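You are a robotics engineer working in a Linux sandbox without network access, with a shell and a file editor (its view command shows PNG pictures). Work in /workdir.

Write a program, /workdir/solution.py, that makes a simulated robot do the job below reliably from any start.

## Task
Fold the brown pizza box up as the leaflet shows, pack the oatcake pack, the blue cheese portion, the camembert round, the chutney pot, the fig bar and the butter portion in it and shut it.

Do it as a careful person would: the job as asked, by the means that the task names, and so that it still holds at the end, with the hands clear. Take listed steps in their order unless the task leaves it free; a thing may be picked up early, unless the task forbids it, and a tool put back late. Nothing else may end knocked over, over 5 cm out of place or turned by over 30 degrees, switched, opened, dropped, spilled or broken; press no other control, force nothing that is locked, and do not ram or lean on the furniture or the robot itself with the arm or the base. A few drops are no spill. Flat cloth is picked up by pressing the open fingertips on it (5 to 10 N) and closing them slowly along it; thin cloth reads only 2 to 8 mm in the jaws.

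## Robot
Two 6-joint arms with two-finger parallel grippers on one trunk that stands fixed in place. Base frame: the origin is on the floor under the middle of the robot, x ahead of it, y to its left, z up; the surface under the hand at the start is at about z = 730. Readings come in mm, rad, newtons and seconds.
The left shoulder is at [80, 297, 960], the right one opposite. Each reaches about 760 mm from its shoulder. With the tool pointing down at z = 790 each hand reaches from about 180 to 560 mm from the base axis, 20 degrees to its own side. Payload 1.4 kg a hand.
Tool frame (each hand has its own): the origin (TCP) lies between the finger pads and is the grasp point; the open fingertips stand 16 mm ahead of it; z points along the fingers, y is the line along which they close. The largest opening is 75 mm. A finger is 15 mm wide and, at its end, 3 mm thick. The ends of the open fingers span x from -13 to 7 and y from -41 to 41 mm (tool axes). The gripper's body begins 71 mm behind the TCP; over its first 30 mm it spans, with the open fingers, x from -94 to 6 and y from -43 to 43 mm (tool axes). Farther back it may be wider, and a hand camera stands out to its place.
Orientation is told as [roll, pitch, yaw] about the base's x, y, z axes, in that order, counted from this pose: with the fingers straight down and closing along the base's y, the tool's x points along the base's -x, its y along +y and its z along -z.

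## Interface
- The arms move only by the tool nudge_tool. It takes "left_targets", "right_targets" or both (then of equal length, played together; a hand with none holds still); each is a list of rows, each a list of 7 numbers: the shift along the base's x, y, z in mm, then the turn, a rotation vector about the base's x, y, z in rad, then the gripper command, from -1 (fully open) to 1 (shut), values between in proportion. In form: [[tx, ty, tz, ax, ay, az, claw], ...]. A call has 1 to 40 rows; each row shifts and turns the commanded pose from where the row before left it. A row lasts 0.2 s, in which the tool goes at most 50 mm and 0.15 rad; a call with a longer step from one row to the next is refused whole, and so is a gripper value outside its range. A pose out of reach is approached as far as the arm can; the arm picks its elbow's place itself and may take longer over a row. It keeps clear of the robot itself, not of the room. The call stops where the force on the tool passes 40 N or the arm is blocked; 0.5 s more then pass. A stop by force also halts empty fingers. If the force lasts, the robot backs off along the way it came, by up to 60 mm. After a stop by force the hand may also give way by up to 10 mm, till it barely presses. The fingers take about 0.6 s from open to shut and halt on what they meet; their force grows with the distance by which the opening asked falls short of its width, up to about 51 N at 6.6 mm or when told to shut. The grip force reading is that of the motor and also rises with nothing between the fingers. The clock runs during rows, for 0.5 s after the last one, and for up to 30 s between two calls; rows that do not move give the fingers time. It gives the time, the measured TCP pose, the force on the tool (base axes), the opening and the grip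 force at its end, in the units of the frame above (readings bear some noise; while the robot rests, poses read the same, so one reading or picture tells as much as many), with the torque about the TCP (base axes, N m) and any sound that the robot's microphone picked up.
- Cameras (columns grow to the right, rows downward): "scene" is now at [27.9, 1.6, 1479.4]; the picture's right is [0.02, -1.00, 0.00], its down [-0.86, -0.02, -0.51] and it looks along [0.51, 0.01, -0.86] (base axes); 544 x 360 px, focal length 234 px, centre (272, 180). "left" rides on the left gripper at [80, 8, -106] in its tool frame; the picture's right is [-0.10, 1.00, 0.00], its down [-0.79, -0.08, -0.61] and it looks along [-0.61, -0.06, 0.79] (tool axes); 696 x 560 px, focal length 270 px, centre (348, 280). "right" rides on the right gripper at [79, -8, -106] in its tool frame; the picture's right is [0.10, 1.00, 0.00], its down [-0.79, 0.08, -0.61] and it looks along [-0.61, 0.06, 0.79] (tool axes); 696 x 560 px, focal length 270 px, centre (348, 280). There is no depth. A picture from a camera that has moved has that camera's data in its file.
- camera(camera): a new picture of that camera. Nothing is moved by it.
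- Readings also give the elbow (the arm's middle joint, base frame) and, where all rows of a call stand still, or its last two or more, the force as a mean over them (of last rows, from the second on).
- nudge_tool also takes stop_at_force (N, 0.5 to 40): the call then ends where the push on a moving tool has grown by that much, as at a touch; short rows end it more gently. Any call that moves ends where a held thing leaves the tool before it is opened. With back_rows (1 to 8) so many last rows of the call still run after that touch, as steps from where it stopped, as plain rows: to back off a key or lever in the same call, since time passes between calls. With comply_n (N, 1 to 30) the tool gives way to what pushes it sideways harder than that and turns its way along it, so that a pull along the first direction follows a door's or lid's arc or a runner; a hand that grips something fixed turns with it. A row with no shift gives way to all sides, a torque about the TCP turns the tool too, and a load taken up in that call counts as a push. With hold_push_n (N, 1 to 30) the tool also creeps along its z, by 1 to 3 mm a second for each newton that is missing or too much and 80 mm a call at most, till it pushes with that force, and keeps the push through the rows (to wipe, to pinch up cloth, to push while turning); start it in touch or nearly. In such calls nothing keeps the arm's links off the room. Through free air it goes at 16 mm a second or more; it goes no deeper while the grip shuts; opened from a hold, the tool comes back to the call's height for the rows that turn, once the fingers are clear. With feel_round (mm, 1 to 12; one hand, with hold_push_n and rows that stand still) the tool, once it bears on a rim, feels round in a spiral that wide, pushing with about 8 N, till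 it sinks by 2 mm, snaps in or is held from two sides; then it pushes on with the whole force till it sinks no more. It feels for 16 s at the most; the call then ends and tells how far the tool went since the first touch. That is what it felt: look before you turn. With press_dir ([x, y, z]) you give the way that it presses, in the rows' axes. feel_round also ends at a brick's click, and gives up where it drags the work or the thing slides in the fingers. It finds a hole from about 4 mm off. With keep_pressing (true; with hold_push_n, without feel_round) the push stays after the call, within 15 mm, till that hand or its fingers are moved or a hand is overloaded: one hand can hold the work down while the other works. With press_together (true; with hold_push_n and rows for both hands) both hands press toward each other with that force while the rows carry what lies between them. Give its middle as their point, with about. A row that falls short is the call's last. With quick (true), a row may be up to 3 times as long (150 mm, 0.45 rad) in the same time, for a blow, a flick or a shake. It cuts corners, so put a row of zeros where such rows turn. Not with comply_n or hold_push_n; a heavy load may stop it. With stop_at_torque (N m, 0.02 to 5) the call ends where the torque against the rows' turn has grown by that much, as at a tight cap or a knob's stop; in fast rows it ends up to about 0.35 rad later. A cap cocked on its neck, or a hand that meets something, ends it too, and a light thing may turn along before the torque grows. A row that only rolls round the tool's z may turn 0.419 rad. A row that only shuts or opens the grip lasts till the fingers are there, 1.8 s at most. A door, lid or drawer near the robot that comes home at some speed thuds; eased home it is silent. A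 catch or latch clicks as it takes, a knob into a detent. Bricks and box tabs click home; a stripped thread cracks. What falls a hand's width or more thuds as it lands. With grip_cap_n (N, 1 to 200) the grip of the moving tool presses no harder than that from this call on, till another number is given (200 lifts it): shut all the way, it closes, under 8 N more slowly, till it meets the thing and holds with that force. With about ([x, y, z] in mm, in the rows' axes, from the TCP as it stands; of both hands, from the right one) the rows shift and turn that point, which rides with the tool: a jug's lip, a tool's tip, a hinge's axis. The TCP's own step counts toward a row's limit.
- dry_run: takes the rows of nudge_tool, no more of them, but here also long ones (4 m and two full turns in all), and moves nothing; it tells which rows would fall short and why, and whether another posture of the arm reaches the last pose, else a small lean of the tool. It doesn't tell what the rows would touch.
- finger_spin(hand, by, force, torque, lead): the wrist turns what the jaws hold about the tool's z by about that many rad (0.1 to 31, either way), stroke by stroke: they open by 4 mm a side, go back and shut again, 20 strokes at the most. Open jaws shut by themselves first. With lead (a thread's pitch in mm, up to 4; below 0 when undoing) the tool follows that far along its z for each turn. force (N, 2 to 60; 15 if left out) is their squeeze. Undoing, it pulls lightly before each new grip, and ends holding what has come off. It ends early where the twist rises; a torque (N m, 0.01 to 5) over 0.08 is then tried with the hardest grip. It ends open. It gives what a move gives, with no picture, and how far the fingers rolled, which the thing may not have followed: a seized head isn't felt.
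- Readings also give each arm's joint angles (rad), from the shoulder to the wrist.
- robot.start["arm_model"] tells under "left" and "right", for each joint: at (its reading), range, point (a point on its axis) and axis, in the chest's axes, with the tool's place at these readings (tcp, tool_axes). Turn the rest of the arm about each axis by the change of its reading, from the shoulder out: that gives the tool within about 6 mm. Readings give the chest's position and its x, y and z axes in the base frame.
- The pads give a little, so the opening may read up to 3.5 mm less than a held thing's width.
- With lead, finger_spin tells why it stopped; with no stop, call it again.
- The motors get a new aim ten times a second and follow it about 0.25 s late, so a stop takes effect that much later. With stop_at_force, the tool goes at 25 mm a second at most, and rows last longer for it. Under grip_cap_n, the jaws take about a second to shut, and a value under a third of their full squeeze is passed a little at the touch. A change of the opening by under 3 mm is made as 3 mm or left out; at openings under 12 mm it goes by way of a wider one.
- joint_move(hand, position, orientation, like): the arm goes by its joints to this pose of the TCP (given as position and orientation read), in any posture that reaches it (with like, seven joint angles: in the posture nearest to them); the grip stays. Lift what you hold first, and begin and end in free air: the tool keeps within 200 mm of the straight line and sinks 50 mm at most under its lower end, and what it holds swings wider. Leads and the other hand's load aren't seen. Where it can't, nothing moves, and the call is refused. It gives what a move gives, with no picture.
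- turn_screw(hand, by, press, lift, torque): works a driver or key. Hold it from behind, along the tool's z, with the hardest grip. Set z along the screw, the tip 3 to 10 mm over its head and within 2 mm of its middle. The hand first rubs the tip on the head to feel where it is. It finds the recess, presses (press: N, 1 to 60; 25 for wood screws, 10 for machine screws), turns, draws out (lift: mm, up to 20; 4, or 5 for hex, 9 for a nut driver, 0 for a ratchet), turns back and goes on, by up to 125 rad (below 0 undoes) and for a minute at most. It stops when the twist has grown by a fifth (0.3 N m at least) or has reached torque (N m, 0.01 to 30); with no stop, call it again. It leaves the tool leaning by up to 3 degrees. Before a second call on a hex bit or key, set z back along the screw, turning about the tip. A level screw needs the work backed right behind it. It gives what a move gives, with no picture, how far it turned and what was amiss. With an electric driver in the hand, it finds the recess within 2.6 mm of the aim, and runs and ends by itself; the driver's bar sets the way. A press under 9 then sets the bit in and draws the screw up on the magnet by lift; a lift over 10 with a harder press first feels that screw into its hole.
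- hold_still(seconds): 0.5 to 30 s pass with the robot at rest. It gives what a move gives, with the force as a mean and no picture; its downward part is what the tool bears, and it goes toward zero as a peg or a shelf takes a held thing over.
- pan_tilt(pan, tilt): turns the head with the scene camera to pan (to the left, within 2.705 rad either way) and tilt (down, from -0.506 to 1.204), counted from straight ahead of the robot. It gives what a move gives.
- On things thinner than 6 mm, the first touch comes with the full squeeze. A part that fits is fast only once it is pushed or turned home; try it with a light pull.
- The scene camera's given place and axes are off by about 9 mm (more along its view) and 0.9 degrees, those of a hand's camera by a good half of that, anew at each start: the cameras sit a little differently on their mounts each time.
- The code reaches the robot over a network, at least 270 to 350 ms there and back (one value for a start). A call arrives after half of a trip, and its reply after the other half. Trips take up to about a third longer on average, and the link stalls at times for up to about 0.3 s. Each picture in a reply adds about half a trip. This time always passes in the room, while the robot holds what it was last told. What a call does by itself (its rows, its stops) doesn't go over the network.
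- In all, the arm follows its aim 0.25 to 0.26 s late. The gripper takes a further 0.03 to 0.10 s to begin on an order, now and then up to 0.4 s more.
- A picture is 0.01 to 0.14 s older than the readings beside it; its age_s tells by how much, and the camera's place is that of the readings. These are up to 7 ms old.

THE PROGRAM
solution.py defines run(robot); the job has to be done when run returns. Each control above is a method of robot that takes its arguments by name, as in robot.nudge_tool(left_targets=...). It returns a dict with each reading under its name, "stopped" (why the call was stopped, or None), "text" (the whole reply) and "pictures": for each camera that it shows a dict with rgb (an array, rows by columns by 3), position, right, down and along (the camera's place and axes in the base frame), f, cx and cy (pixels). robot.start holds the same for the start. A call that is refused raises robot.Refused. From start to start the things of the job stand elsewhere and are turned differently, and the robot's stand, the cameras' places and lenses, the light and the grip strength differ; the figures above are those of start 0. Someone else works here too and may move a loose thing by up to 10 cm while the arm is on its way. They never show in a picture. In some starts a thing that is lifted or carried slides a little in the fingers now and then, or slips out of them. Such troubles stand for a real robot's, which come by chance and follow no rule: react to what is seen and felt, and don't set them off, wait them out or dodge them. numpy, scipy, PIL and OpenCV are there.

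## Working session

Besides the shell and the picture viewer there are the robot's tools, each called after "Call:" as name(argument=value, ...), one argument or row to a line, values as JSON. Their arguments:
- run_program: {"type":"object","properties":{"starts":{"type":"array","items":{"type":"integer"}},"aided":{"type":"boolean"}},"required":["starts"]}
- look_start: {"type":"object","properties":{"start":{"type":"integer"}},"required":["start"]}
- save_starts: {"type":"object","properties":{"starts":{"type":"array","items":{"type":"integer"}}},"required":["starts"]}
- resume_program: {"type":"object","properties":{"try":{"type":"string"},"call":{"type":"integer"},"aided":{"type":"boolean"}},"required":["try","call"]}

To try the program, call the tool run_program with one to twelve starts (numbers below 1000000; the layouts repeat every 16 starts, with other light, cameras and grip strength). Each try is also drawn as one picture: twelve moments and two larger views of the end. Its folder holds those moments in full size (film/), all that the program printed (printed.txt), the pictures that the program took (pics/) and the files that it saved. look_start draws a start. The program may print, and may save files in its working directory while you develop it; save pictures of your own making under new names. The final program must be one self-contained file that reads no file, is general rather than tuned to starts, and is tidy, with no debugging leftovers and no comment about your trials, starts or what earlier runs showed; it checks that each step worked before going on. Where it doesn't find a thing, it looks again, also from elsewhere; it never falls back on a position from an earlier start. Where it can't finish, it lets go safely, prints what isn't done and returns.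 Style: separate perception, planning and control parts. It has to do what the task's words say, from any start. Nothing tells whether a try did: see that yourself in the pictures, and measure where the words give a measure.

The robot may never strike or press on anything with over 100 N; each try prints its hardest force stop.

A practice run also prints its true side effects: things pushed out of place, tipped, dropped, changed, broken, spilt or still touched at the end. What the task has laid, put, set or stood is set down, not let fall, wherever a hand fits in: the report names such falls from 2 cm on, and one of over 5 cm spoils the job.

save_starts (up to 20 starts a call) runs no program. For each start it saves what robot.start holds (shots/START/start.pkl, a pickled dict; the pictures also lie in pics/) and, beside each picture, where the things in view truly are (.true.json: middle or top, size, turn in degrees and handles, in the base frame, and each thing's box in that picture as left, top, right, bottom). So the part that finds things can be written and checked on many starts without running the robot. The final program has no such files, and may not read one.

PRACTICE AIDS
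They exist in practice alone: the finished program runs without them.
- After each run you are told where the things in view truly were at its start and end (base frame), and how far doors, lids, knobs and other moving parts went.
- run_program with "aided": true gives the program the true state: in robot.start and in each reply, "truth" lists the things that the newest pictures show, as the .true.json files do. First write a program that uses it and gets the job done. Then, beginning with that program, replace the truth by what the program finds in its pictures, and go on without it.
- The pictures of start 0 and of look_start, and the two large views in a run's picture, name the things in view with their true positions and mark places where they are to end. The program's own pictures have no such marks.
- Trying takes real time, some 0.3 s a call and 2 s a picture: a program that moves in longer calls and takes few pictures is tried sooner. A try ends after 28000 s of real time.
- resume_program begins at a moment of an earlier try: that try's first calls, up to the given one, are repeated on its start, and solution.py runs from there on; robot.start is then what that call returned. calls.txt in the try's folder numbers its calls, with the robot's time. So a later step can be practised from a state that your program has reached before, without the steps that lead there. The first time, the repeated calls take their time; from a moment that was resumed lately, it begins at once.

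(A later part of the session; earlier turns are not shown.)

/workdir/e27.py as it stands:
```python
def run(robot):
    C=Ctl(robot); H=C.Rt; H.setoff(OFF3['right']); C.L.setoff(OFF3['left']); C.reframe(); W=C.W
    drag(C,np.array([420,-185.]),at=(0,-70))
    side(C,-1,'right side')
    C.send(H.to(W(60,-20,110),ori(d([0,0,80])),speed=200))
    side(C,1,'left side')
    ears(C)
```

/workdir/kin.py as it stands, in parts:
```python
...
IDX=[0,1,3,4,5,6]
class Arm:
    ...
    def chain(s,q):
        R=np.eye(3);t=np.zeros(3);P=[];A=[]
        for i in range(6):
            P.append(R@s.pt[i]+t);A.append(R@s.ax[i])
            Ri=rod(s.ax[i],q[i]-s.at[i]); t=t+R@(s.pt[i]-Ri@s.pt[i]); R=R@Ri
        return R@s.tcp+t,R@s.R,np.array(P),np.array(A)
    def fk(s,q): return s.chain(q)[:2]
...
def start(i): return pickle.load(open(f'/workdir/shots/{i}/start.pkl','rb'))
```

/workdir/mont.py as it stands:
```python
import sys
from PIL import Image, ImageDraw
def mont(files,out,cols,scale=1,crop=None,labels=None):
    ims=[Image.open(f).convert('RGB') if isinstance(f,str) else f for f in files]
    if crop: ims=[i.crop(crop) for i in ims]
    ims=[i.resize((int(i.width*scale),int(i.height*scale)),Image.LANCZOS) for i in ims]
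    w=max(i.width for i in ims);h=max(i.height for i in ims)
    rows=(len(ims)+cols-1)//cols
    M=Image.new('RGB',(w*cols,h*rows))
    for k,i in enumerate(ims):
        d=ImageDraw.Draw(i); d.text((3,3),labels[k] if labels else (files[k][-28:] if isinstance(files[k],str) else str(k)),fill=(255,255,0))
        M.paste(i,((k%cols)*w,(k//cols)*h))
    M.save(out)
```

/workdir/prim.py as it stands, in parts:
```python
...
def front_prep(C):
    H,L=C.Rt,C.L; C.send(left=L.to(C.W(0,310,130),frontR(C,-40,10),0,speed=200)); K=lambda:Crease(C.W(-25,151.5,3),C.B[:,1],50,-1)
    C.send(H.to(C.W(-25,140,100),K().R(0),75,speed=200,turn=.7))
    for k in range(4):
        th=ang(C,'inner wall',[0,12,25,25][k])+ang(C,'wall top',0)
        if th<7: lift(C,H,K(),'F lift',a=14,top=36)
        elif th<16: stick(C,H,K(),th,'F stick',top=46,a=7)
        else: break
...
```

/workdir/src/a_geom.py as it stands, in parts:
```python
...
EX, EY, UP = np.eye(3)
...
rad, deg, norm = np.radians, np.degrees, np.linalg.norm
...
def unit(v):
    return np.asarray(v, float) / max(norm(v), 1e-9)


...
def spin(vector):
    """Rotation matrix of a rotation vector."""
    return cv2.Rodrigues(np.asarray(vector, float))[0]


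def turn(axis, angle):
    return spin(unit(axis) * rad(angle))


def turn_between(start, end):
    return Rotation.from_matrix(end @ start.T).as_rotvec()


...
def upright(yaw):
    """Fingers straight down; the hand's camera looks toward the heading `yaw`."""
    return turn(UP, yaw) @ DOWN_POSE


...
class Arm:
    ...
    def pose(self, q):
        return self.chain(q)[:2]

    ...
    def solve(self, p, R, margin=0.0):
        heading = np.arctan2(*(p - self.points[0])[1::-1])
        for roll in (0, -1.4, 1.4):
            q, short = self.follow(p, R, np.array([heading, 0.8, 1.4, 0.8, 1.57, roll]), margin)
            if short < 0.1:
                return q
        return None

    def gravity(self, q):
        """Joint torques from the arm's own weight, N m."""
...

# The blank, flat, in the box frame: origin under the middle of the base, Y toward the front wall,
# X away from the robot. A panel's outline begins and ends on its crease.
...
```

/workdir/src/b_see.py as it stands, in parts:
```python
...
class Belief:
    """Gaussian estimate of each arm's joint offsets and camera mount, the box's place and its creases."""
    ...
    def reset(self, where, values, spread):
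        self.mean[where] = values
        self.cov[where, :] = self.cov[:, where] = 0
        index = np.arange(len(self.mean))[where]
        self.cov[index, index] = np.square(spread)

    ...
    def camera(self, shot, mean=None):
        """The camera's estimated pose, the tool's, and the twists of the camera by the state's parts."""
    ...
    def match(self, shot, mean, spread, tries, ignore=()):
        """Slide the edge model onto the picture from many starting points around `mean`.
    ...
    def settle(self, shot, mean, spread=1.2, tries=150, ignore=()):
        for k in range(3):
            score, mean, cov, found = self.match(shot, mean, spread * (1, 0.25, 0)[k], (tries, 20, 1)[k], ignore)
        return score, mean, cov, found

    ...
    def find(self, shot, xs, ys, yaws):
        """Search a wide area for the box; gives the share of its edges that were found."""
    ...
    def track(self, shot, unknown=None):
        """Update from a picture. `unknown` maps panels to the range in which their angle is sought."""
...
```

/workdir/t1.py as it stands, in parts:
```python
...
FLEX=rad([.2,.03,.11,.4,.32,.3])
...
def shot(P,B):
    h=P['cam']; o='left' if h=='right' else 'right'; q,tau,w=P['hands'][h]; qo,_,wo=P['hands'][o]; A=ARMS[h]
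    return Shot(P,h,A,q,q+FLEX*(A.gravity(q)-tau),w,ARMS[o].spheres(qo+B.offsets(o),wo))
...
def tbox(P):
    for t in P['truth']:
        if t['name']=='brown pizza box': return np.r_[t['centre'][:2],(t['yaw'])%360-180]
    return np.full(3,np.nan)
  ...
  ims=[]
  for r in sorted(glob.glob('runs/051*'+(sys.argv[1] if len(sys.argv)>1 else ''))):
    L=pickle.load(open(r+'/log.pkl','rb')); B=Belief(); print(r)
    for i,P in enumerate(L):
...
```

View /workdir/v/m2.png

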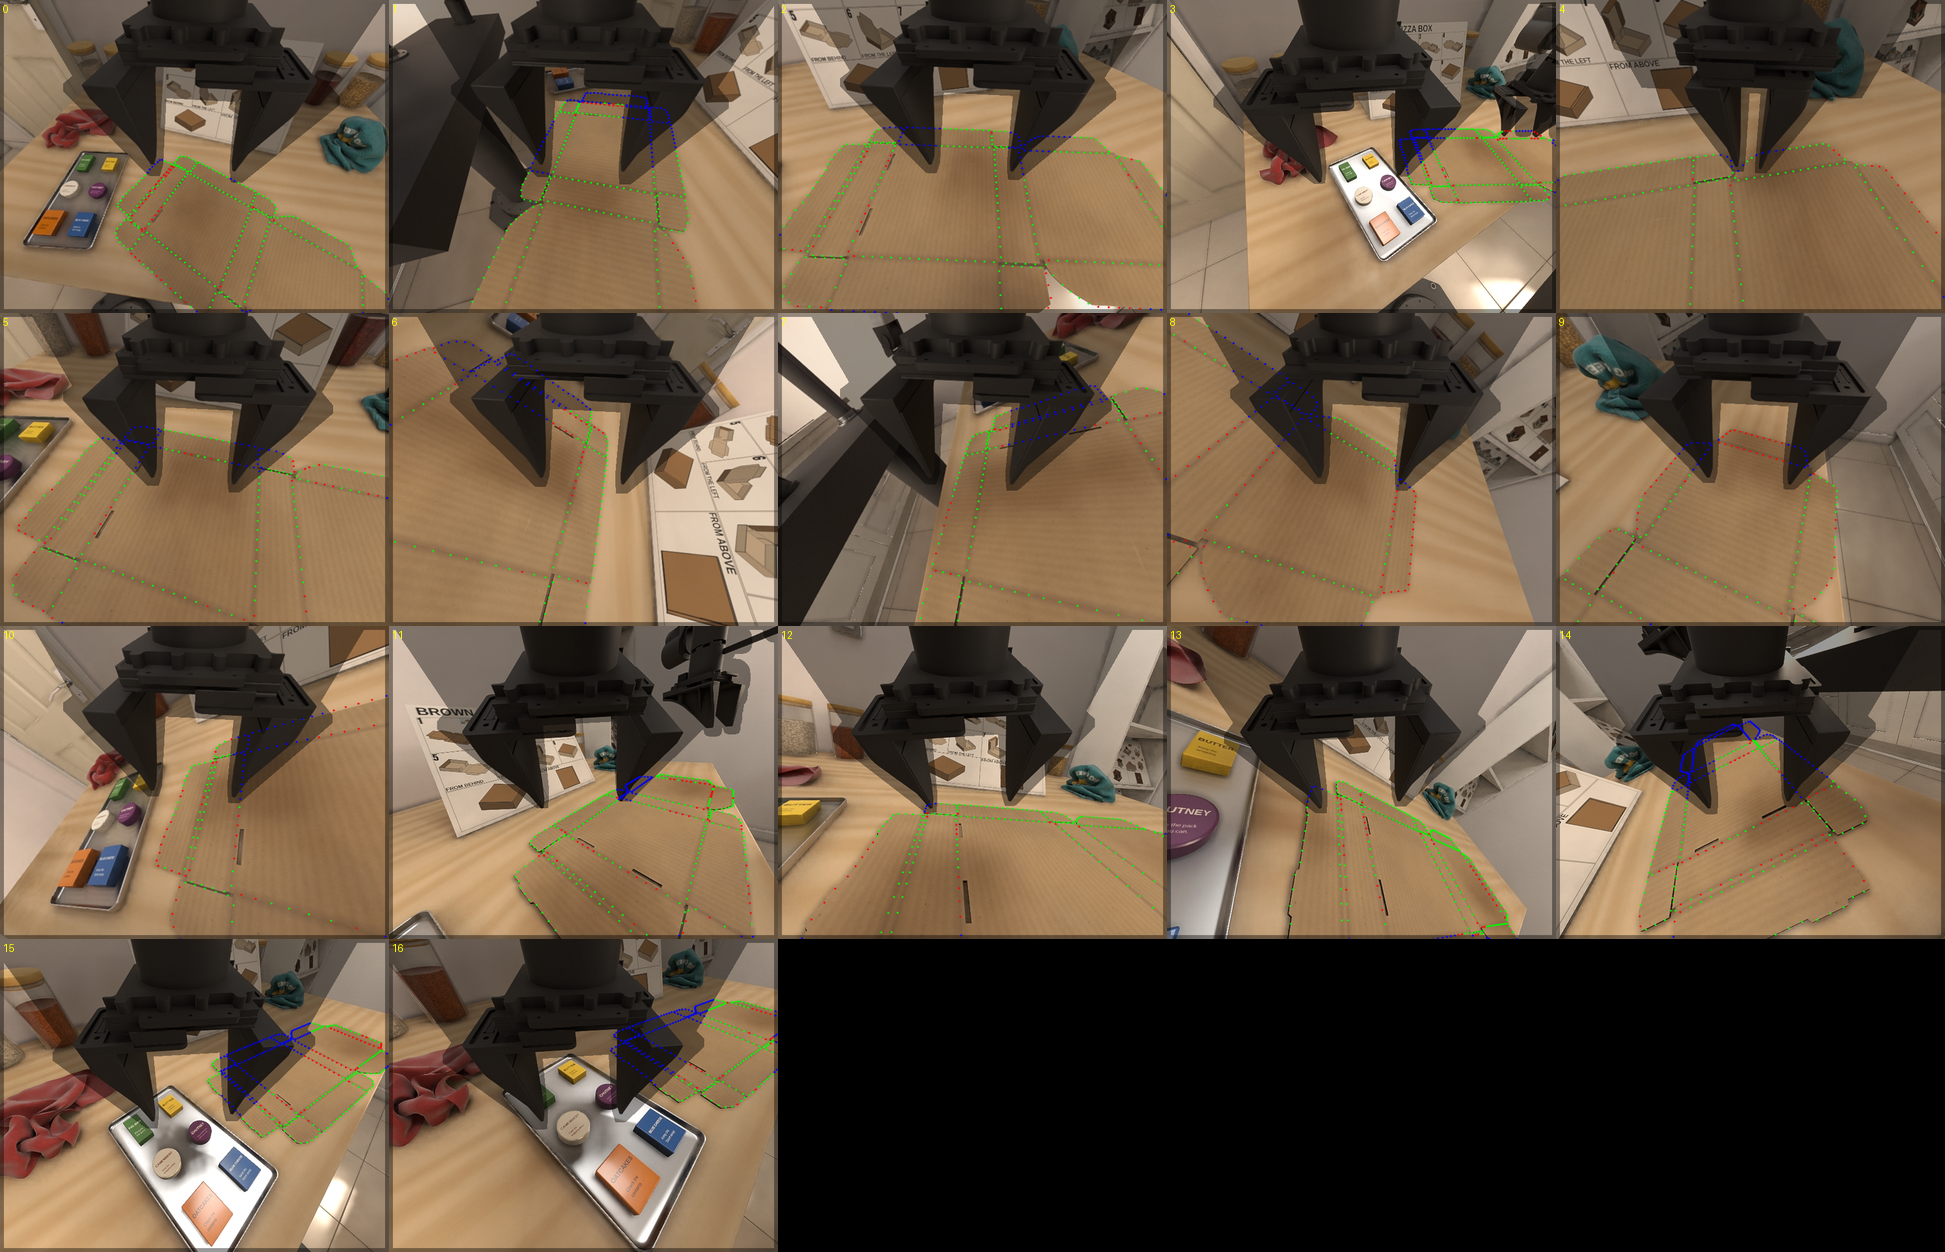

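```bash
cd /workdir; python3 - <<'E'
from kin import *
np.set_printoptions(precision=2,suppress=True)
for i in(0,3,5):
    st=start(i); A=Arm(st,'right'); p,R,P,X=A.chain(np.array([0,.8,1.4,.8,1.57,0])); print(i,st['chest position'],p,'\n',P.ravel(),'\n',X.ravel()); print(A.at,np.array(st['right_joint angles'])[IDX], np.array(st['right_position'])-A.fk(np.array(st['right_joint angles'])[IDX])[0])
E
ls runs/051_start17; head -c 1500 runs/051_start17/calls.txt
```

```text
0 [-0.0, -0.1, 959.9] [ 493.14 -299.94  804.04] 
 [  60.   -300.1   919.     80.02 -300.04  959.9   269.41 -300.09 1143.83
  502.83 -300.04 1048.17  552.32 -300.05  980.42  518.19 -300.    939.95] 
 [ 0.    0.    1.   -0.    1.    0.   -0.    1.   -0.   -0.    1.   -0.
 -0.99 -0.   -0.14  0.14  0.   -0.99]
[0.59 0.35 1.56 1.23 1.56 0.58] [0.59 0.35 1.56 1.23 1.56 0.58] [-0.22  0.06  0.21]
3 [-0.1, 0.0, 959.8] [ 492.91 -299.89  803.99] 
 [  59.9  -300.    918.9    79.9  -300.    959.8   269.33 -299.99 1143.73
  502.62 -300.01 1048.02  552.2  -299.98  980.41  518.06 -300.04  939.81] 
 [ 0.    0.    1.    0.    1.    0.    0.    1.   -0.    0.    1.    0.
 -0.99  0.   -0.14  0.14  0.   -0.99]
[0.64 0.44 1.43 1.26 1.57 0.63] [0.64 0.44 1.43 1.26 1.57 0.63] [0.63 0.48 0.28]
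5 [0.0, -0.0, 960.0] [ 493.14 -299.92  804.21] 
 [  60.   -300.    919.1    79.97 -299.95  960.    269.37 -300.02 1143.92
  502.75 -300.03 1048.27  552.28 -300.02  980.57  518.25 -300.01  940.08] 
 [ 0.    0.    1.    0.    1.    0.    0.    1.   -0.    0.    1.   -0.
 -0.99  0.   -0.14  0.14  0.   -0.99]
[0.59 0.35 1.56 1.23 1.56 0.57] [0.59 0.35 1.56 1.23 1.56 0.57] [-0.23  0.23 -0.46]
calls.txt
film
film.png
log.pkl
moves.pkl
pics
printed.txt
solution.py
states.pkl
1 3.0 s nudge_tool
2 4.4 s pan_tilt
3 4.9 s camera
4 8.0 s nudge_tool
5 8.5 s camera
6 11.7 s nudge_tool
7 12.2 s camera
8 16.3 s nudge_tool
9 16.7 s camera
10 19.6 s nudge_tool
11 20.1 s camera
12 20.7 s camera
13 24.4 s nudge_tool
14 28.1 s nudge_tool
15 33.5 s nudge_tool
16 35.5 s nudge_tool
17 35.9 s camera
18 38.8 s nudge_tool
19 40.9 s nudge_tool
20 41.3 s camera
21 45.2 s nudge_tool
22 45.6 s camera
23 48.8 s nudge_tool
24 49.2 s camera
25 53.5 s nudge_tool
26 53.9 s camera
27 57.8 s nudge_tool
28 58.2 s camera
29 62.3 s nudge_tool
30 62.7 s camera
31 65.5 s nudge_tool
32 69.4 s nudge_tool
33 69.8 s camera
34 72.7 s nudge_tool
35 73.1 s camera
36 75.8 s nudge_tool
37 76.2 s camera
38 80.9 s nudge_tool
39 81.2 s camera
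40 85.0 s nudge_tool
41 85.4 s camera
42 87.4 s nudge_tool
43 87.8 s camera
```

```bash
cd /workdir; cat > t2.py <<'E'
from t1 import *
import copy
FLAT={'right front ear':(-119.5,125),'left front ear':(119.5,125),'right back ear':(-119.5,-124.7),'left back ear':(119.5,-124.7),'right side':(-118.6,0),'left side':(118.6,0),'front wall':(0,123.5),'wall top':(0,151.4),'inner wall':(0,179.5),'back wall':(0,-123.7),'lid':(0,-242.3),'lid flap':(0,-357)}
out={}
for r in sorted(glob.glob('runs/051*')):
    L=pickle.load(open(r+'/log.pkl','rb')); B=Belief(); O=[]
    for i,P in enumerate(L):
        if P['cam']=='scene': continue
        s=shot(P,B)
        if i==1: B.find(s,np.arange(330,640,8.),np.arange(-400,0,8.),np.arange(-45,30,3.))
        else:
            if i==6: B.reset(B.PLACE,tbox(L[7])+[8,-8,2],(15,15,4))
            B.track(s)
        D=copy.deepcopy(B); D.cov*=1e-6; D.reset(D.JITTER,0,[.03]*3+[8]*3)
        sc,m,cov,f=D.settle(s,D.mean,.1,30)
        for k in range(2): sc,m,cov,f=D.match(s,m,0,1)
        cam=D.camera(s,m)[0]; Rb=turn(UP,B.place[2]); p,R=s.arm.pose(P['hands'][s.name][0])
        O.append(dict(i=i,h=s.name,q=P['hands'][s.name][0],t=Rb.T@(cam.position-[*B.place[:2],730]),R=Rb.T@cam.axes,cov=cov[-6:,-6:],mt=s.mount,mR=s.mount_axes,f=f,sc=sc,box=tbox(L[1] if i<6 else L[7]),g=int(i>=6),jit=m[-6:]))
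    out[r[-2:]]=O
    print(r,[(o['i'],round(o['f'],2)) for o in O][:17]); print(np.median([deg(np.sqrt(np.diag(o['cov']))[:3]) for o in O],0)*10,np.median([np.sqrt(np.diag(o['cov']))[3:] for o in O],0))
pickle.dump(out,open('free.pkl','wb'))
E
python3 t2.py | cut -c1-250
cat > t3.py <<'E'
from t1 import *
from scipy.optimize import least_squares
np.set_printoptions(precision=2,suppress=True,linewidth=200)
D=pickle.load(open('free.pkl','rb'))
def fit(O,use,show=False):
    for o in O: o['tg']=ARMS[o['h']].gravity(o['q'])
    sig=np.r_[[.035]*6,[.008]*3,[3]*3,np.array([.02]*3+[5]*3)*use[0],np.array([.003,.001,.002,.004,.004,.004])*use[1],[.01*use[2]]*6,[2*use[3]]*9]
    n=len(sig)
    def res(x):
        r=[]
        for o in O:
            a=x[:n]*sig if o['h']=='right' else x[n:2*n]*sig; A=ARMS[o['h']]
            p,R,P,X=A.chain(o['q']+a[:6]+(FLEX+a[18:24])*o['tg']+a[24:30]*(o['q']-A.home))
            p=p+unit(P[2]-P[1])*a[30]+unit(P[3]-P[2])*a[31]+X[1]*a[32]
            Q=spin(a[12:15]); p=A.points[0]+Q@(p-A.points[0])+a[15:18]; R=Q@R
            b=o['box']+x[2*n+3*o['g']:][:3]*(.4 if use[4] else 20); Rb=turn(UP,b[2])
            t=Rb@o['t']+[b[0],b[1],730]; Rc=Rb@o['R']
            e=np.r_[turn_between(spin(a[6:9])@o['mR'],R.T@Rc),R.T@(t-p)-o['mt']-a[9:12]]
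            r.append(np.linalg.solve(np.linalg.cholesky(o['cov']+np.diag([rad(.1)]*3+[.4]*3)**2),e)); o['e']=np.r_[deg(e[:3]),e[3:]]
        return np.r_[np.ravel(r),x]
    s=least_squares(res,np.zeros(2*n+6),loss='soft_l1',f_scale=2,max_nfev=12); x=s.x
    print(use,'cost',round(s.cost),'rms',1.48*np.median([abs(o['e']) for o in O],0),'box',x[-6:]*(.4 if use[4] else 20))
    if show:
        for a in(x[:n]*sig,x[n:2*n]*sig): print('   off',deg(a[:6]),'mount',deg(a[6:9]),a[9:12],'base',deg(a[12:15]),a[15:18],'\n   flex',deg(a[18:24]),'gain',a[24:30]*100,'len',a[30:33])
for k in('17','26'):
    print(k)
    for use in([0,0,0,0,0],[0,0,0,0,1],[1,0,0,0,1],[0,1,0,0,1],[0,0,1,0,1],[0,0,0,1,1]): fit(D[k],use,sum(use)>1)
E
python3 t3.py
```

```text
runs/051_start17 [(1, np.float64(0.85)), (2, np.float64(0.87)), (3, np.float64(0.88)), (4, np.float64(0.87)), (6, np.float64(0.96)), (7, np.float64(0.86)), (8, np.float64(0.91)), (9, np.float64(0.9)), (10, np.float64(0.89)), (11, np.float64(0.92)), (
[2.1 2.1 1.1] [1.1 1.  0.8]
runs/051_start18 [(1, np.float64(0.95)), (2, np.float64(0.91)), (3, np.float64(0.89)), (4, np.float64(0.84)), (6, np.float64(0.89)), (7, np.float64(0.89)), (8, np.float64(0.87)), (9, np.float64(0.87)), (10, np.float64(0.88)), (11, np.float64(0.93)), 
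[2.2 2.3 1.3] [1.2 1.1 0.9]
runs/051_start22 [(1, np.float64(0.89)), (2, np.float64(0.77)), (3, np.float64(0.85)), (4, np.float64(0.9)), (6, np.float64(0.91)), (7, np.float64(0.86)), (8, np.float64(0.92)), (9, np.float64(0.85)), (10, np.float64(0.9)), (11, np.float64(0.85)), (1
[1.9 2.3 1.1] [1.1 1.  0.7]
runs/051_start25 [(1, np.float64(0.94)), (2, np.float64(0.88)), (3, np.float64(0.87)), (4, np.float64(0.74)), (6, np.float64(0.94)), (7, np.float64(0.89)), (8, np.float64(0.92)), (9, np.float64(0.84)), (10, np.float64(0.95)), (11, np.float64(0.9)), (
[2.  2.6 1.2] [1.1 1.  0.8]
runs/051_start26 [(1, np.float64(0.94)), (2, np.float64(0.83)), (3, np.float64(0.86)), (4, np.float64(0.78)), (6, np.float64(0.92)), (7, np.float64(0.91)), (8, np.float64(0.93)), (9, np.float64(0.83)), (10, np.float64(0.95)), (11, np.float64(0.94)), 
[1.8 2.2 1.2] [1.2 1.  0.6]
runs/051_start27 [(1, np.float64(0.87)), (2, np.float64(0.87)), (3, np.float64(0.91)), (4, np.float64(0.93)), (6, np.float64(0.98)), (7, np.float64(0.9)), (8, np.float64(0.89)), (9, np.float64(0.88)), (10, np.float64(0.94)), (11, np.float64(0.92)), (
[2.2 2.4 1.1] [1.1 1.  0.7]
runs/051_start28 [(1, np.float64(0.9)), (2, np.float64(0.88)), (3, np.float64(0.87)), (4, np.float64(0.81)), (6, np.float64(0.93)), (7, np.float64(0.84)), (8, np.float64(0.95)), (9, np.float64(0.86)), (10, np.float64(0.94)), (11, np.float64(0.9)), (1
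[1.8 2.5 1.1] [1.1 0.9 0.7]
runs/051_start31 [(1, np.float64(0.92)), (2, np.float64(0.86)), (3, np.float64(0.92)), (4, np.float64(0.89)), (6, np.float64(0.96)), (7, np.float64(0.87)), (8, np.float64(0.87)), (9, np.float64(0.9)), (10, np.float64(0.97)), (11, np.float64(0.86)), (
[1.8 2.1 1.1] [1.  1.  0.7]
17
[0, 0, 0, 0, 0] cost 82 rms [0.29 0.27 0.18 0.95 1.61 1.02] box [-13.62 -11.91  -1.96 -14.1  -13.05  -2.38]
[0, 0, 0, 0, 1] cost 187 rms [0.34 0.2  0.15 1.33 2.15 1.44] box [-0.64 -0.2  -0.2  -2.12 -0.5  -0.64]
[1, 0, 0, 0, 1] cost 47 rms [0.26 0.16 0.16 0.7  1.46 0.62] box [-0.08 -0.02  0.02  0.07 -0.   -0.39]
   off [ 0.25  1.09 -0.24  2.27  0.27 -0.27] mount [-0.07  0.04  0.05] [ 4.69 -2.21  0.56] base [ 0.11 -1.37  0.08] [12.36  0.71 -1.35] 
   flex [ 0.  0. -0.  0. -0.  0.] gain [ 0. -0. -0. -0.  0.  0.] len [-0. -0.  0.]
   off [-0.21 -0.3  -0.28 -2.27 -0.7  -1.91] mount [ 0.05 -0.23  0.19] [-0.56 -2.06 -7.69] base [ 0.41 -0.16  0.07] [-7.78  2.88  2.27] 
   flex [-0. -0. -0.  0. -0.  0.] gain [-0. -0. -0.  0.  0.  0.] len [ 0. -0.  0.]
[0, 1, 0, 0, 1] cost 165 rms [0.27 0.31 0.14 1.26 1.45 1.4 ] box [-0.47 -0.04 -0.07 -1.14 -0.65 -0.47]
   off [ 0.24  3.29 -3.1   2.21 -0.1  -0.1 ] mount [-0.02  0.28 -0.14] [ 5.39 -0.97 -3.97] base [ 0. -0.  0.] [0. 0. 0.] 
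   flex [-0.   -0.12  0.05 -0.31  0.68 -0.02] gain [-0.  0.  0. -0. -0.  0.] len [-0.  0. -0.]
   off [ 0.23 -4.15  3.27 -3.45 -0.26 -1.65] mount [ 0.04 -0.35  0.19] [-0.94 -2.17 -9.16] base [ 0.  0. -0.] [0. 0. 0.] 
   flex [ 0.    0.16 -0.   -0.32  0.19  0.04] gain [ 0.  0. -0. -0.  0.  0.] len [ 0.  0. -0.]
[0, 0, 1, 0, 1] cost 126 rms [0.32 0.3  0.21 0.77 1.36 0.63] box [-0.49 -0.02  0.03 -0.43 -0.47 -0.32]
   off [-0.68  1.57 -3.03  2.83 -0.15 -0.03] mount [ 0.05  0.37 -0.03] [ 4.08 -1.49  0.66] base [0. 0. 0.] [ 0. -0. -0.] 
   flex [ 0.  0.  0. -0. -0. -0.] gain [-2.41 -0.96  0.07 -0.56 -1.88  0.3 ] len [ 0.  0. -0.]
   off [ 0.16 -3.45  3.26 -3.37 -0.27 -1.61] mount [-0.02 -0.32  0.17] [-0.68 -1.93 -8.52] base [ 0. -0.  0.] [ 0. -0. -0.] 
   flex [ 0. -0. -0.  0. -0.  0.] gain [ 0.31  2.45 -0.18  0.83 -0.56 -0.22] len [-0.  0. -0.]
[0, 0, 0, 1, 1] cost 174 rms [0.3  0.25 0.16 1.37 1.79 1.67] box [-0.65 -0.11 -0.37 -2.16 -0.27 -0.8 ]
   off [-0.19  1.4  -2.06  2.21 -0.11 -0.21] mount [ 0.01  0.22 -0.11] [ 4.51 -0.98 -3.22] base [ 0. -0. -0.] [ 0. -0. -0.] 
   flex [ 0.  0. -0. -0. -0.  0.] gain [ 0. -0. -0.  0.  0. -0.] len [-0.43  1.88  2.53]
   off [ 0.33 -0.32  0.39 -2.69 -0.32 -1.88] mount [ 0.06 -0.32  0.18] [ -1.08  -2.09 -10.18] base [ 0. -0. -0.] [ 0.  0. -0.] 
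   flex [-0. -0. -0. -0.  0. -0.] gain [ 0. -0. -0.  0.  0.  0.] len [-0.77 -5.22  0.74]
26
[0, 0, 0, 0, 0] cost 230 rms [0.25 0.35 0.13 2.13 2.1  2.78] box [14.74  0.98  1.21 16.48  1.86  0.93]
[0, 0, 0, 0, 1] cost 217 rms [0.24 0.26 0.08 2.17 1.53 2.64] box [ 2.55  0.18  0.72  4.75 -0.36  0.53]
[1, 0, 0, 0, 1] cost 52 rms [0.19 0.14 0.09 0.64 0.87 0.49] box [ 0.07  0.01  0.26  0.05 -0.05  0.04]
   off [ 0.21  0.24 -0.91 -4.96  1.68  2.7 ] mount [ 0.18 -0.16  0.06] [ 2.29  1.46 -9.81] base [-0.16 -0.67  0.07] [-22.25   2.82   0.47] 
   flex [0. 0. 0. 0. 0. 0.] gain [ 0. -0. -0.  0. -0.  0.] len [ 0. -0. -0.]
   off [ 0.2   0.15 -0.81  0.25  1.48  2.8 ] mount [ 0.25  0.1  -0.07] [ 6.26 -1.13 -1.66] base [-0.2  -0.24 -0.07] [ 0.74  2.76 -1.53] 
   flex [-0. -0. -0.  0. -0. -0.] gain [-0. -0. -0.  0. -0. -0.] len [0. 0. 0.]
[0, 1, 0, 0, 1] cost 175 rms [0.26 0.25 0.12 2.51 1.78 1.27] box [ 1.76  0.1   0.6   2.29 -0.39  0.39]
   off [ 0.48 -7.93  4.96 -5.19  1.71  2.6 ] mount [ 0.31 -0.31  0.04] [ 1.67  0.37 -1.68] base [ 0. -0.  0.] [-0.  0. -0.] 
   flex [-0.    0.31 -0.12  0.48  0.26  0.05] gain [ 0.  0. -0. -0. -0.  0.] len [-0. -0. -0.]
   off [-0.04 -0.54 -0.08  0.15  1.55  2.82] mount [ 0.32  0.04 -0.07] [ 6.62 -0.84 -1.36] base [ 0.  0. -0.] [ 0. -0. -0.] 
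   flex [-0.    0.03 -0.08 -0.02 -0.02  0.04] gain [ 0. -0.  0. -0. -0.  0.] len [-0. -0.  0.]
[0, 0, 1, 0, 1] cost 118 rms [0.3  0.12 0.13 1.29 1.86 1.07] box [ 0.97  0.09  0.63  0.91 -0.61  0.43]
   off [ 1.88 -4.73  4.11 -5.41  1.78  2.64] mount [ 0.24 -0.39 -0.01] [ 3.67  0.88 -5.04] base [-0.  0. -0.] [ 0.  0. -0.] 
   flex [-0. -0.  0.  0. -0.  0.] gain [ 3.2   4.16  0.92  0.47 -1.12 -0.02] len [-0. -0.  0.]
   off [ 0.17 -0.85 -0.08  0.18  1.63  2.95] mount [ 0.37  0.02 -0.08] [ 6.57 -0.72 -1.01] base [-0.  0.  0.] [ 0.  0. -0.] 
   flex [ 0. -0.  0. -0.  0.  0.] gain [-0.35  0.96  0.58  0.21 -0.27 -0.18] len [ 0.  0. -0.]
[0, 0, 0, 1, 1] cost 208 rms [0.31 0.21 0.11 2.35 2.01 1.4 ] box [ 0.69  0.21  0.5   2.16 -0.52  0.34]
   off [ 0.2  -3.31  3.21 -5.64  1.58  2.38] mount [ 0.43 -0.32  0.05] [ 2.09  0.9  -4.25] base [ 0. -0.  0.] [-0.  0. -0.] 
   flex [ 0. -0. -0. -0.  0.  0.] gain [-0. -0.  0. -0. -0. -0.] len [-0.79 -5.73  0.9 ]
   off [-0.02 -0.18 -0.64  0.17  1.53  2.79] mount [ 0.32  0.06 -0.07] [ 6.57 -0.92 -1.12] base [ 0.  0. -0.] [ 0. -0. -0.] 
   flex [ 0. -0.  0. -0. -0. -0.] gain [-0. -0.  0. -0. -0. -0.] len [-0.2  -0.04  0.23]
```

```bash
cd /workdir; cat > t3.py <<'E'
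from t1 import *
from scipy.optimize import least_squares
np.set_printoptions(precision=1,suppress=True,linewidth=200)
D=pickle.load(open('free.pkl','rb'))
def fit(O,use,show=False):
    for o in O: o['tg']=ARMS[o['h']].gravity(o['q'])
    sig=np.r_[[.035]*6,[.008]*3,[4]*3,np.array([.02*use[0]]*3+[15]*3),np.array([.003,.001,.002,.004,.004,.004])*use[1],[.01*use[2]]*6,[2*use[3]]*3]
    n=len(sig)
    def true(h,a,q,tg):
        A=ARMS[h]; p,R,P,X=A.chain(q+a[:6]+(FLEX+a[18:24])*tg+a[24:30]*(q-A.home))
        p=p+unit(P[2]-P[1])*a[30]+unit(P[3]-P[2])*a[31]+X[1]*a[32]
        Q=spin(a[12:15]); return A.points[0]+Q@(p-A.points[0])+a[15:18],Q@R
    def res(x):
        r=[]
        for o in O:
            a=x[:n]*sig if o['h']=='right' else x[n:2*n]*sig; p,R=true(o['h'],a,o['q'],o['tg'])
            b=o['box']+x[2*n+3*o['g']:][:3]*.4; Rb=turn(UP,b[2])
            t=Rb@o['t']+[b[0],b[1],730]; Rc=Rb@o['R']
            e=np.r_[turn_between(spin(a[6:9])@o['mR'],R.T@Rc),R.T@(t-p)-o['mt']-a[9:12]]
            r.append(np.linalg.solve(np.linalg.cholesky(o['cov']+np.diag([rad(.1)]*3+[.4]*3)**2),e)); o['e']=np.r_[deg(e[:3]),e[3:]]
        return np.r_[np.ravel(r),x]
    s=least_squares(res,np.zeros(2*n+6),loss='soft_l1',f_scale=2,max_nfev=10); x=s.x
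    if show:
        for h,a in(('right',x[:n]*sig),('left',x[n:2*n]*sig)):
            A=ARMS[h]; sg=1 if h=='left' else -1; E=[]
            for p in([400,sg*300,790],[400,sg*150,790],[300,sg*300,790]):
                q=A.solve(np.array(p),upright(0)); E.append(true(h,a,q,A.gravity(q))[0]-p)
            print('  off',deg(a[:6]),'mnt',deg(a[6:9]),a[9:12],'base',deg(a[12:15]) if use[0] else '',a[15:18],'err',*E)
    return round(s.cost)
for k in D:
    print(k,[fit(D[k],use,sum(use)==0) for use in([0,0,0,0],[1,0,0,0],[0,1,0,0],[0,0,1,0],[0,0,0,1])])
E
python3 t3.py
```

```text
  off [ 0.4 -0.3  0.5  1.8 -0.2 -0.3] mnt [0.1 0.  0. ] [ 5.4 -2.   0.3] base  [14.6 -0.5  0.8] err [ 0.8  1.9 -0.1] [ 0.6 -3.2 -0.6] [1.  1.2 0.8]
  off [-0.5  0.5 -0.7 -2.5 -0.4 -2.1] mnt [-0.  -0.2  0.2] [-0.4 -2.7 -8.3] base  [-10.9   1.8   5.3] err [-1.3  5.4 -0.5] [-1.3  2.1 -0.9] [-0.4  4.5  1.3]
17 [70, 43, 60, 51, 67]
  off [-0.7 -0.7  0.  -0.8 -2.3 -6.7] mnt [-0.  -0.  -0.3] [ 3.7 -1.7 -1.3] base  [-1.8  3.   2.2] err [-0.2  0.3  2.6] [-0.9  0.3  3.2] [0.3 1.6 2.6]
  off [ 0.3 -1.1 -2.  -2.6  0.4 -0.6] mnt [ 0.  -0.1  0.1] [ 1.6 -2.8 -0.1] base  [-17.9   3.2  -7.4] err [5.5 2.5 0.3] [ 2.7 -5.8  0.8] [ 7.2  3.1 -1.3]
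18 [137, 76, 165, 136, 135]
  off [ 0.2 -0.7  0.7  0.1 -0.2  3.8] mnt [0.1 0.2 0.2] [ 8.8 -0.4 -9.4] base  [ 7.1 -2.1  4. ] err [0.6 2.7 3.5] [0.3 0.2 3.3] [0.6 2.3 3.8]
  off [ 0.2 -0.5 -0.5 -0.1  1.8  2.2] mnt [-0.1  0.4 -0.1] [-4.6 -2.4  3.3] base  [-1.8 -1.7 -2.5] err [-0.4  0.6 -1.4] [ 0.6 -0.1 -2. ] [ 0.4  1.  -1.2]
22 [79, 67, 78, 58, 78]
  off [ 0.5 -0.  -0.2 -3.6 -0.5  1. ] mnt [-0.   0.5  0.1] [ 6.4 -0.9 -3.6] base  [-11.6  -2.8   4. ] err [ 0.9  2.5 -0.7] [-2.   6.9 -0.8] [1.5 1.6 0.4]
  off [-0.7  0.9 -1.5 -0.3  1.1  0.3] mnt [ 0.1 -0.5 -0.1] [-5.9  4.1  4.3] base  [-8.7 -3.8  1.6] err [-4.5  3.6 -2.4] [-2.1  2.1 -3.3] [-3.1  2.3 -0.4]
25 [59, 53, 73, 41, 55]
  off [ 0.2 -1.  -0.6 -4.5  1.8  2.7] mnt [ 0.1 -0.2  0.1] [ 2.8  1.1 -4.9] base  [-20.7   3.9   1.9] err [1.7 1.8 4.2] [ 1.4 10.2  4.2] [2.6 1.5 3.4]
  off [ 0.2 -0.2 -0.6  0.1  1.3  2.6] mnt [ 0.1  0.1 -0.1] [ 5.  -1.5 -0.6] base  [-0.3  3.3 -0.2] err [ 0.4  4.1 -0.2] [ 1.1  3.7 -0.8] [1.3 4.4 0.4]
26 [70, 48, 48, 31, 111]
  off [ 0.6 -0.4 -0.6 -0.9  2.5  0. ] mnt [ 0.1  0.2 -0.1] [4.  1.7 2.8] base  [-4.5  3.9 -0.9] err [ 0.6  0.1 -0.6] [ 1.2  2.4 -1.4] [ 1.5 -0.9 -0.3]
  off [-0.5  0.2 -0.5  0.4  0.8 -1.6] mnt [ 0.6 -0.   0.1] [-0.2  0.   1.5] base  [ 3.8 -2.8  1.9] err [ 0.5  3.6 -0.4] [ 2.6  4.8 -1.1] [1.3 2.8 0.9]
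27 [57, 36, 51, 40, 51]
  off [ 0.4 -1.2 -0.1 -1.   0.5  0.7] mnt [ 0.1  0.1 -0.1] [ 3.9  4.7 -2.6] base  [-3.5 -0.7 -2.9] err [0.6 0.6 0.6] [-0.2  2.1  0.7] [ 1.1 -0.1 -0.4]
  off [-0.8 -0.8 -0.3 -1.4 -1.1  0.8] mnt [ 0.3  0.1 -0. ] [ 1.4 -0.  -1.2] base  [-5.   1.1 -1.3] err [ 0.9  2.2 -0.1] [1.3 0.4 0.3] [ 1.6  0.8 -0.3]
28 [82, 34, 83, 54, 81]
  off [-0.2 -1.2 -0.6 -1.8  0.4  1.5] mnt [0. 0. 0.] [ 4.1  0.8 -0.8] base  [-12.5   2.   -1.8] err [-1.1  0.7  2.9] [-1.1  4.8  3.2] [-0.2  1.1  1.7]
  off [ 0.9 -1.2 -1.1 -1.2  2.1 -2.3] mnt [-0.1 -0.   0.1] [ 1.7  0.3 -0.7] base  [-7.9  1.9 -0.1] err [3.7 4.3 6. ] [ 2.5 -0.1  5.8] [4.9 5.8 4.7]
31 [237, 61, 297, 233, 238]
```

```bash
cd /workdir; sed -i 's/^    print(k,\[fit.*/    print(k,[fit(D[k],use,sum(use)==1) for use in([1,0,0,0],[1,1,0,0],[1,0,1,0],[1,0,0,1])])/; s/for p in(\[400,sg\*300,790\],\[400,sg\*150,790\],\[300,sg\*300,790\])/for p in([400,sg*280,790],[400,sg*280,940])/' t3.py; python3 t3.py
```

```text
  off [ 0.3  1.1 -0.2  2.3  0.3 -0.2] mnt [-0.1  0.   0. ] [ 4.7 -2.3  0.6] base [ 0.1 -1.4  0.1] [12.5 -0.1 -1.3] err [0.4 1.1 0.5] [ 0.4  1.  -0. ]
  off [-0.3 -0.  -0.6 -2.1 -0.6 -1.9] mnt [ 0.1 -0.3  0.1] [-0.1 -1.9 -7.1] base [ 0.3 -0.2  0.1] [-9.3  2.2  3.5] err [0.1 4.5 1.8] [-0.3  3.6  1.5]
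17 [43, 40, 34, 41]
  off [-0.9  0.8 -0.8 -0.5 -2.3 -7.2] mnt [ 0.1 -0.1 -0.2] [ 4.2 -1.  -4.3] base [ 0.  -1.  -0.3] [-3.2  7.2 -0.9] err [ 0.4  1.6 -0.2] [-0.6  1.5 -0.3]
  off [ 0.   0.8 -2.2 -3.7  0.6 -1. ] mnt [0.  0.  0.2] [ 0.4 -5.9 -0.1] base [-0.7 -0.4 -0. ] [-21.3   3.8   0.4] err [ 3.6  3.2 -0.2] [1.2 5.  0.8]
18 [76, 72, 67, 70]
  off [0.2 0.  0.5 0.2 0.1 3.9] mnt [0.1 0.2 0.2] [ 8.1 -0.1 -9. ] base [ 0.2 -0.8  0.1] [ 6.7 -2.7  3.5] err [0.  1.8 4.2] [0.4 1.5 3.1]
  off [ 0.1 -0.6 -0.5 -0.   1.7  2.3] mnt [-0.1  0.4 -0.1] [-4.5 -2.3  3.6] base [ 0.2 -0.  -0. ] [-2.2 -1.7 -2.4] err [-0.2  0.8 -0.4] [-1.7  0.3 -0.6]
22 [67, 66, 45, 67]
  off [ 0.5  0.3 -0.  -3.3 -0.2  1.1] mnt [-0.1  0.4  0.1] [ 6.2 -1.5 -1.7] base [ 0.1 -0.9  0.2] [-11.1  -3.4   2.5] err [-0.1  2.5  1.1] [-0.4  2.3  0.5]
  off [-0.6 -0.  -0.4 -0.5  0.8  0.3] mnt [ 0.  -0.4 -0.2] [-7.6  4.4  1.9] base [ 0.1 -0.3  0.2] [-8.3 -5.9 -5.1] err [-6.3  0.9 -5.1] [-6.8  0.6 -5.5]
25 [53, 108, 52, 53]
  off [ 0.2  0.2 -0.4 -5.4  1.9  2.7] mnt [ 0.1 -0.3  0.1] [ 2.5  0.9 -8.6] base [-0.1 -0.6  0.1] [-21.6   3.6   3.3] err [1.  2.7 0.8] [0.4 2.9 0.5]
  off [ 0.2 -0.  -0.7  0.2  1.3  2.7] mnt [ 0.2  0.1 -0.1] [ 6.4 -1.8 -1.4] base [-0.1 -0.2 -0.1] [ 2.1  3.8 -1.5] err [ 2.7  3.5 -0.9] [ 1.8  3.7 -1. ]
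26 [48, 45, 63, 43]
  off [ 0.5  0.8 -1.  -0.7  2.7  0.1] mnt [ 0.1  0.2 -0.1] [3.4 1.6 3. ] base [ 0.2 -1.   0.2] [-5.8  4.  -1.8] err [ 0.2  0.7 -0.5] [-1.3  0.1 -0.4]
  off [-0.2  0.  -0.1  0.7  0.5 -1.4] mnt [ 0.6 -0.1  0. ] [-0.8  0.8  1.7] base [ 0.1 -0.8  0.1] [ 5.8 -2.3 -2.4] err [1.  2.3 0. ] [ 0.2  2.  -0.5]
27 [36, 34, 27, 31]
  off [ 0.2  1.  -1.1 -1.1  0.1  0.5] mnt [ 0.5  0.2 -0.1] [ 2.9  5.6 -4. ] base [-0.1 -1.3  0.1] [-7.2 -0.5 -0.9] err [0.3 1.  0.1] [-1.3  1.4  0.3]
  off [-0.3 -0.  -0.1 -1.5 -0.5  1.2] mnt [ 0.9  0.3 -0.1] [ 0.7  1.7 -1.9] base [-0.1 -1.   0.1] [-5.3  1.4 -2.8] err [0.7 0.9 0.1] [-1.2  1.2 -0.4]
28 [34, 33, 29, 33]
  off [-0.1  1.8 -0.8 -2.9  0.8  1.9] mnt [-0.1 -0.5  0.1] [ 8.2  0.7 -4.3] base [ 0.2 -1.8 -0. ] [-12.9   2.4   2.1] err [-0.1  1.9  0.3] [-0.6  1.5  0.3]
  off [ 0.2 -0.5 -0.5 -2.4  2.4 -3.1] mnt [ 0.1 -0.4  0.1] [  5.5   0.8 -11.5] base [-0.1 -0.  -0.1] [-8.4 -7.5 -3. ] err [ 2.7 -0.4 -3.1] [ 1.7 -0.1 -3.4]
31 [61, 59, 45, 60]
```

```bash
cd /workdir; cat > t4.py <<'E'
from t1 import *
np.set_printoptions(precision=2,suppress=True,linewidth=220)
D=pickle.load(open('free.pkl','rb'))
for O in D.values():
    for o in O: o['tg']=ARMS[o['h']].gravity(o['q'])
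def true(h,a,g,q,tg):
    A=ARMS[h]; sg=1 if h=='left' else -1
    dq=a[:6]+(FLEX+g['flex'])*tg+g['gain']*(q-A.home)+a[18:24]*(q-A.home); p,R,P,X=A.chain(q+dq)
    p=p+unit(P[2]-P[1])*g['len'][0]+unit(P[3]-P[2])*g['len'][1]+X[1]*g['len'][2]
    p0=A.pose(q)[0]; p=p0+(p-p0)*(1+g['alpha'][0])
    ref=np.array([400,sg*280,860.]); Q=spin(a[12:15]+g['tilt']*[sg,1,sg])
    return ref+Q@(p-ref)+a[15:18],Q@R
GS=dict(flex=np.full(6,.005),gain=np.full(6,.02),len=np.full(3,5.),alpha=np.ones(1),tilt=np.full(3,.02),mount=np.r_[[.01]*3,[5.]*3],z=np.array([3.]))
def fit(use,tilt=0,gain=0):
    sig=np.r_[[.035]*6,[.008]*3,[4]*3,[rad(tilt)]*3,[20]*3,[gain]*6]; n=len(sig); ng=sum(len(GS[k]) for k in use)
    def unpack(y):
        g={k:v*0 for k,v in GS.items()}; i=0
        for k in use: g[k]=y[i:i+len(GS[k])]*GS[k]; i+=len(GS[k])
        return g
    def one(o,xa,xb,y):
        a=xa*sig; g=unpack(y); p,R=true(o['h'],a,g,o['q'],o['tg']); b=o['box']+xb*.4; Rb=turn(UP,b[2]); t=Rb@o['t']+[b[0],b[1],730+g['z'][0]]
        e=np.r_[turn_between(spin(a[6:9]+g['mount'][:3])@o['mR'],R.T@Rb@o['R']),R.T@(t-p)-o['mt']-a[9:12]-g['mount'][3:]]
        return np.linalg.solve(np.linalg.cholesky(o['cov']+np.diag([rad(.1)]*3+[.4]*3)**2),e),e
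    N=8*(2*n+6)+ng; x=np.zeros(N)
    for it in range(3):
        H=np.eye(N); b=-x.copy(); cost=x@x; E=[]
        for k,O in enumerate(D.values()):
            for o in O:
                ix=np.r_[k*(2*n+6)+(o['h']=='left')*n+np.arange(n),k*(2*n+6)+2*n+3*o['g']+np.arange(3),N-ng+np.arange(ng)]
                f=lambda v:one(o,v[:n],v[n:n+3],v[n+3:]); v=x[ix]; r,e=f(v); w=1/(1+(r/3)**2)**.5 if it else np.ones(6); cost+=(18*((1+(r/3)**2)**.5-1)).sum(); E.append(np.r_[deg(e[:3]),e[3:]])
                if it<2:
                    J=np.array([(f(v+1e-3*u)[0]-r)/1e-3 for u in np.eye(len(v))]).T; H[np.ix_(ix,ix)]+=J.T@(J*w[:,None]); b[ix]-=J.T@(r*w)
        if it<2: x=x+np.linalg.solve(H,b)
    g=unpack(x[N-ng:]); print(use,tilt,gain,'cost',round(cost/2),'rms',1.48*np.median(np.abs(E),0),{k:deg(g[k]) if k in('flex','tilt') else g[k]*(100 if k=='gain' else 1) for k in use})
    return np.array(E),x
if __name__=='__main__':
  for use in([],['alpha'],['tilt'],['gain'],['flex'],['len'],['mount','z'],list(GS)): fit(use)
  fit(list(GS),.5); fit(list(GS),0,.01)
E
time python3 t4.py
```

```text
[] 0 0 cost 563 rms [0.25 0.23 0.12 0.88 1.26 0.9 ] {}
['alpha'] 0 0 cost 715 rms [0.26 0.22 0.12 1.18 1.33 1.21] {'alpha': array([-0.07])}
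['tilt'] 0 0 cost 436 rms [0.18 0.21 0.13 0.83 1.11 0.78] {'tilt': array([-0.1 , -0.82,  0.  ])}
['gain'] 0 0 cost 497 rms [0.23 0.25 0.14 1.15 1.26 0.79] {'gain': array([-0.19,  0.88,  0.27,  0.06, -0.72, -0.02])}
['flex'] 0 0 cost 511 rms [0.23 0.25 0.12 1.07 1.38 0.81] {'flex': array([ 0.  ,  0.06, -0.07, -0.01,  0.45,  0.32])}
['len'] 0 0 cost 552 rms [0.24 0.22 0.12 0.91 1.34 0.96] {'len': array([-0.35, -0.97, -0.94])}
['mount', 'z'] 0 0 cost 553 rms [0.26 0.23 0.12 0.88 1.32 0.92] {'mount': array([ 0.  ,  0.  ,  0.  ,  2.88,  0.01, -3.04]), 'z': array([-0.14])}
['flex', 'gain', 'len', 'alpha', 'tilt', 'mount', 'z'] 0 0 cost 422 rms [0.17 0.2  0.12 1.   1.23 0.74] {'flex': array([ 0.  , -0.01, -0.  , -0.17,  0.11,  0.17]), 'gain': array([-0.06,  0.52,  0.47, -0.18, -0.45, -0.01]), 'len': array([-0.1 , -0.88, -0.28]), 'alpha': array([0.03]), 'tilt': array([-0.08, -0.82, -0.35]), 'mount': array([ 0.  ,  0.  , -0.  ,  2.26, -0.01, -2.09]), 'z': array([-0.86])}
['flex', 'gain', 'len', 'alpha', 'tilt', 'mount', 'z'] 0.5 0 cost 385 rms [0.16 0.18 0.11 0.9  1.17 0.72] {'flex': array([ 0.  , -0.03,  0.04, -0.21,  0.12,  0.23]), 'gain': array([-0.04,  0.65,  0.36, -0.31, -0.41, -0.02]), 'len': array([ 0.2 , -0.53, -0.48]), 'alpha': array([0.]), 'tilt': array([-0.12, -0.82, -0.26]), 'mount': array([ 0.  ,  0.  ,  0.  ,  2.25, -0.03, -2.16]), 'z': array([-0.77])}
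['flex', 'gain', 'len', 'alpha', 'tilt', 'mount', 'z'] 0 0.01 cost 330 rms [0.14 0.19 0.11 0.78 0.99 0.72] {'flex': array([ 0.  ,  0.04, -0.05, -0.08, -0.01,  0.01]), 'gain': array([-0.12,  0.13,  0.37,  0.15, -0.67,  0.  ]), 'len': array([-0.34, -0.68,  0.17]), 'alpha': array([0.05]), 'tilt': array([-0.08, -0.81, -0.27]), 'mount': array([ 0.  ,  0.  , -0.  ,  2.21,  0.11, -2.14]), 'z': array([-0.89])}
real	0m32.448s
user	0m32.482s
sys	0m0.072s
```

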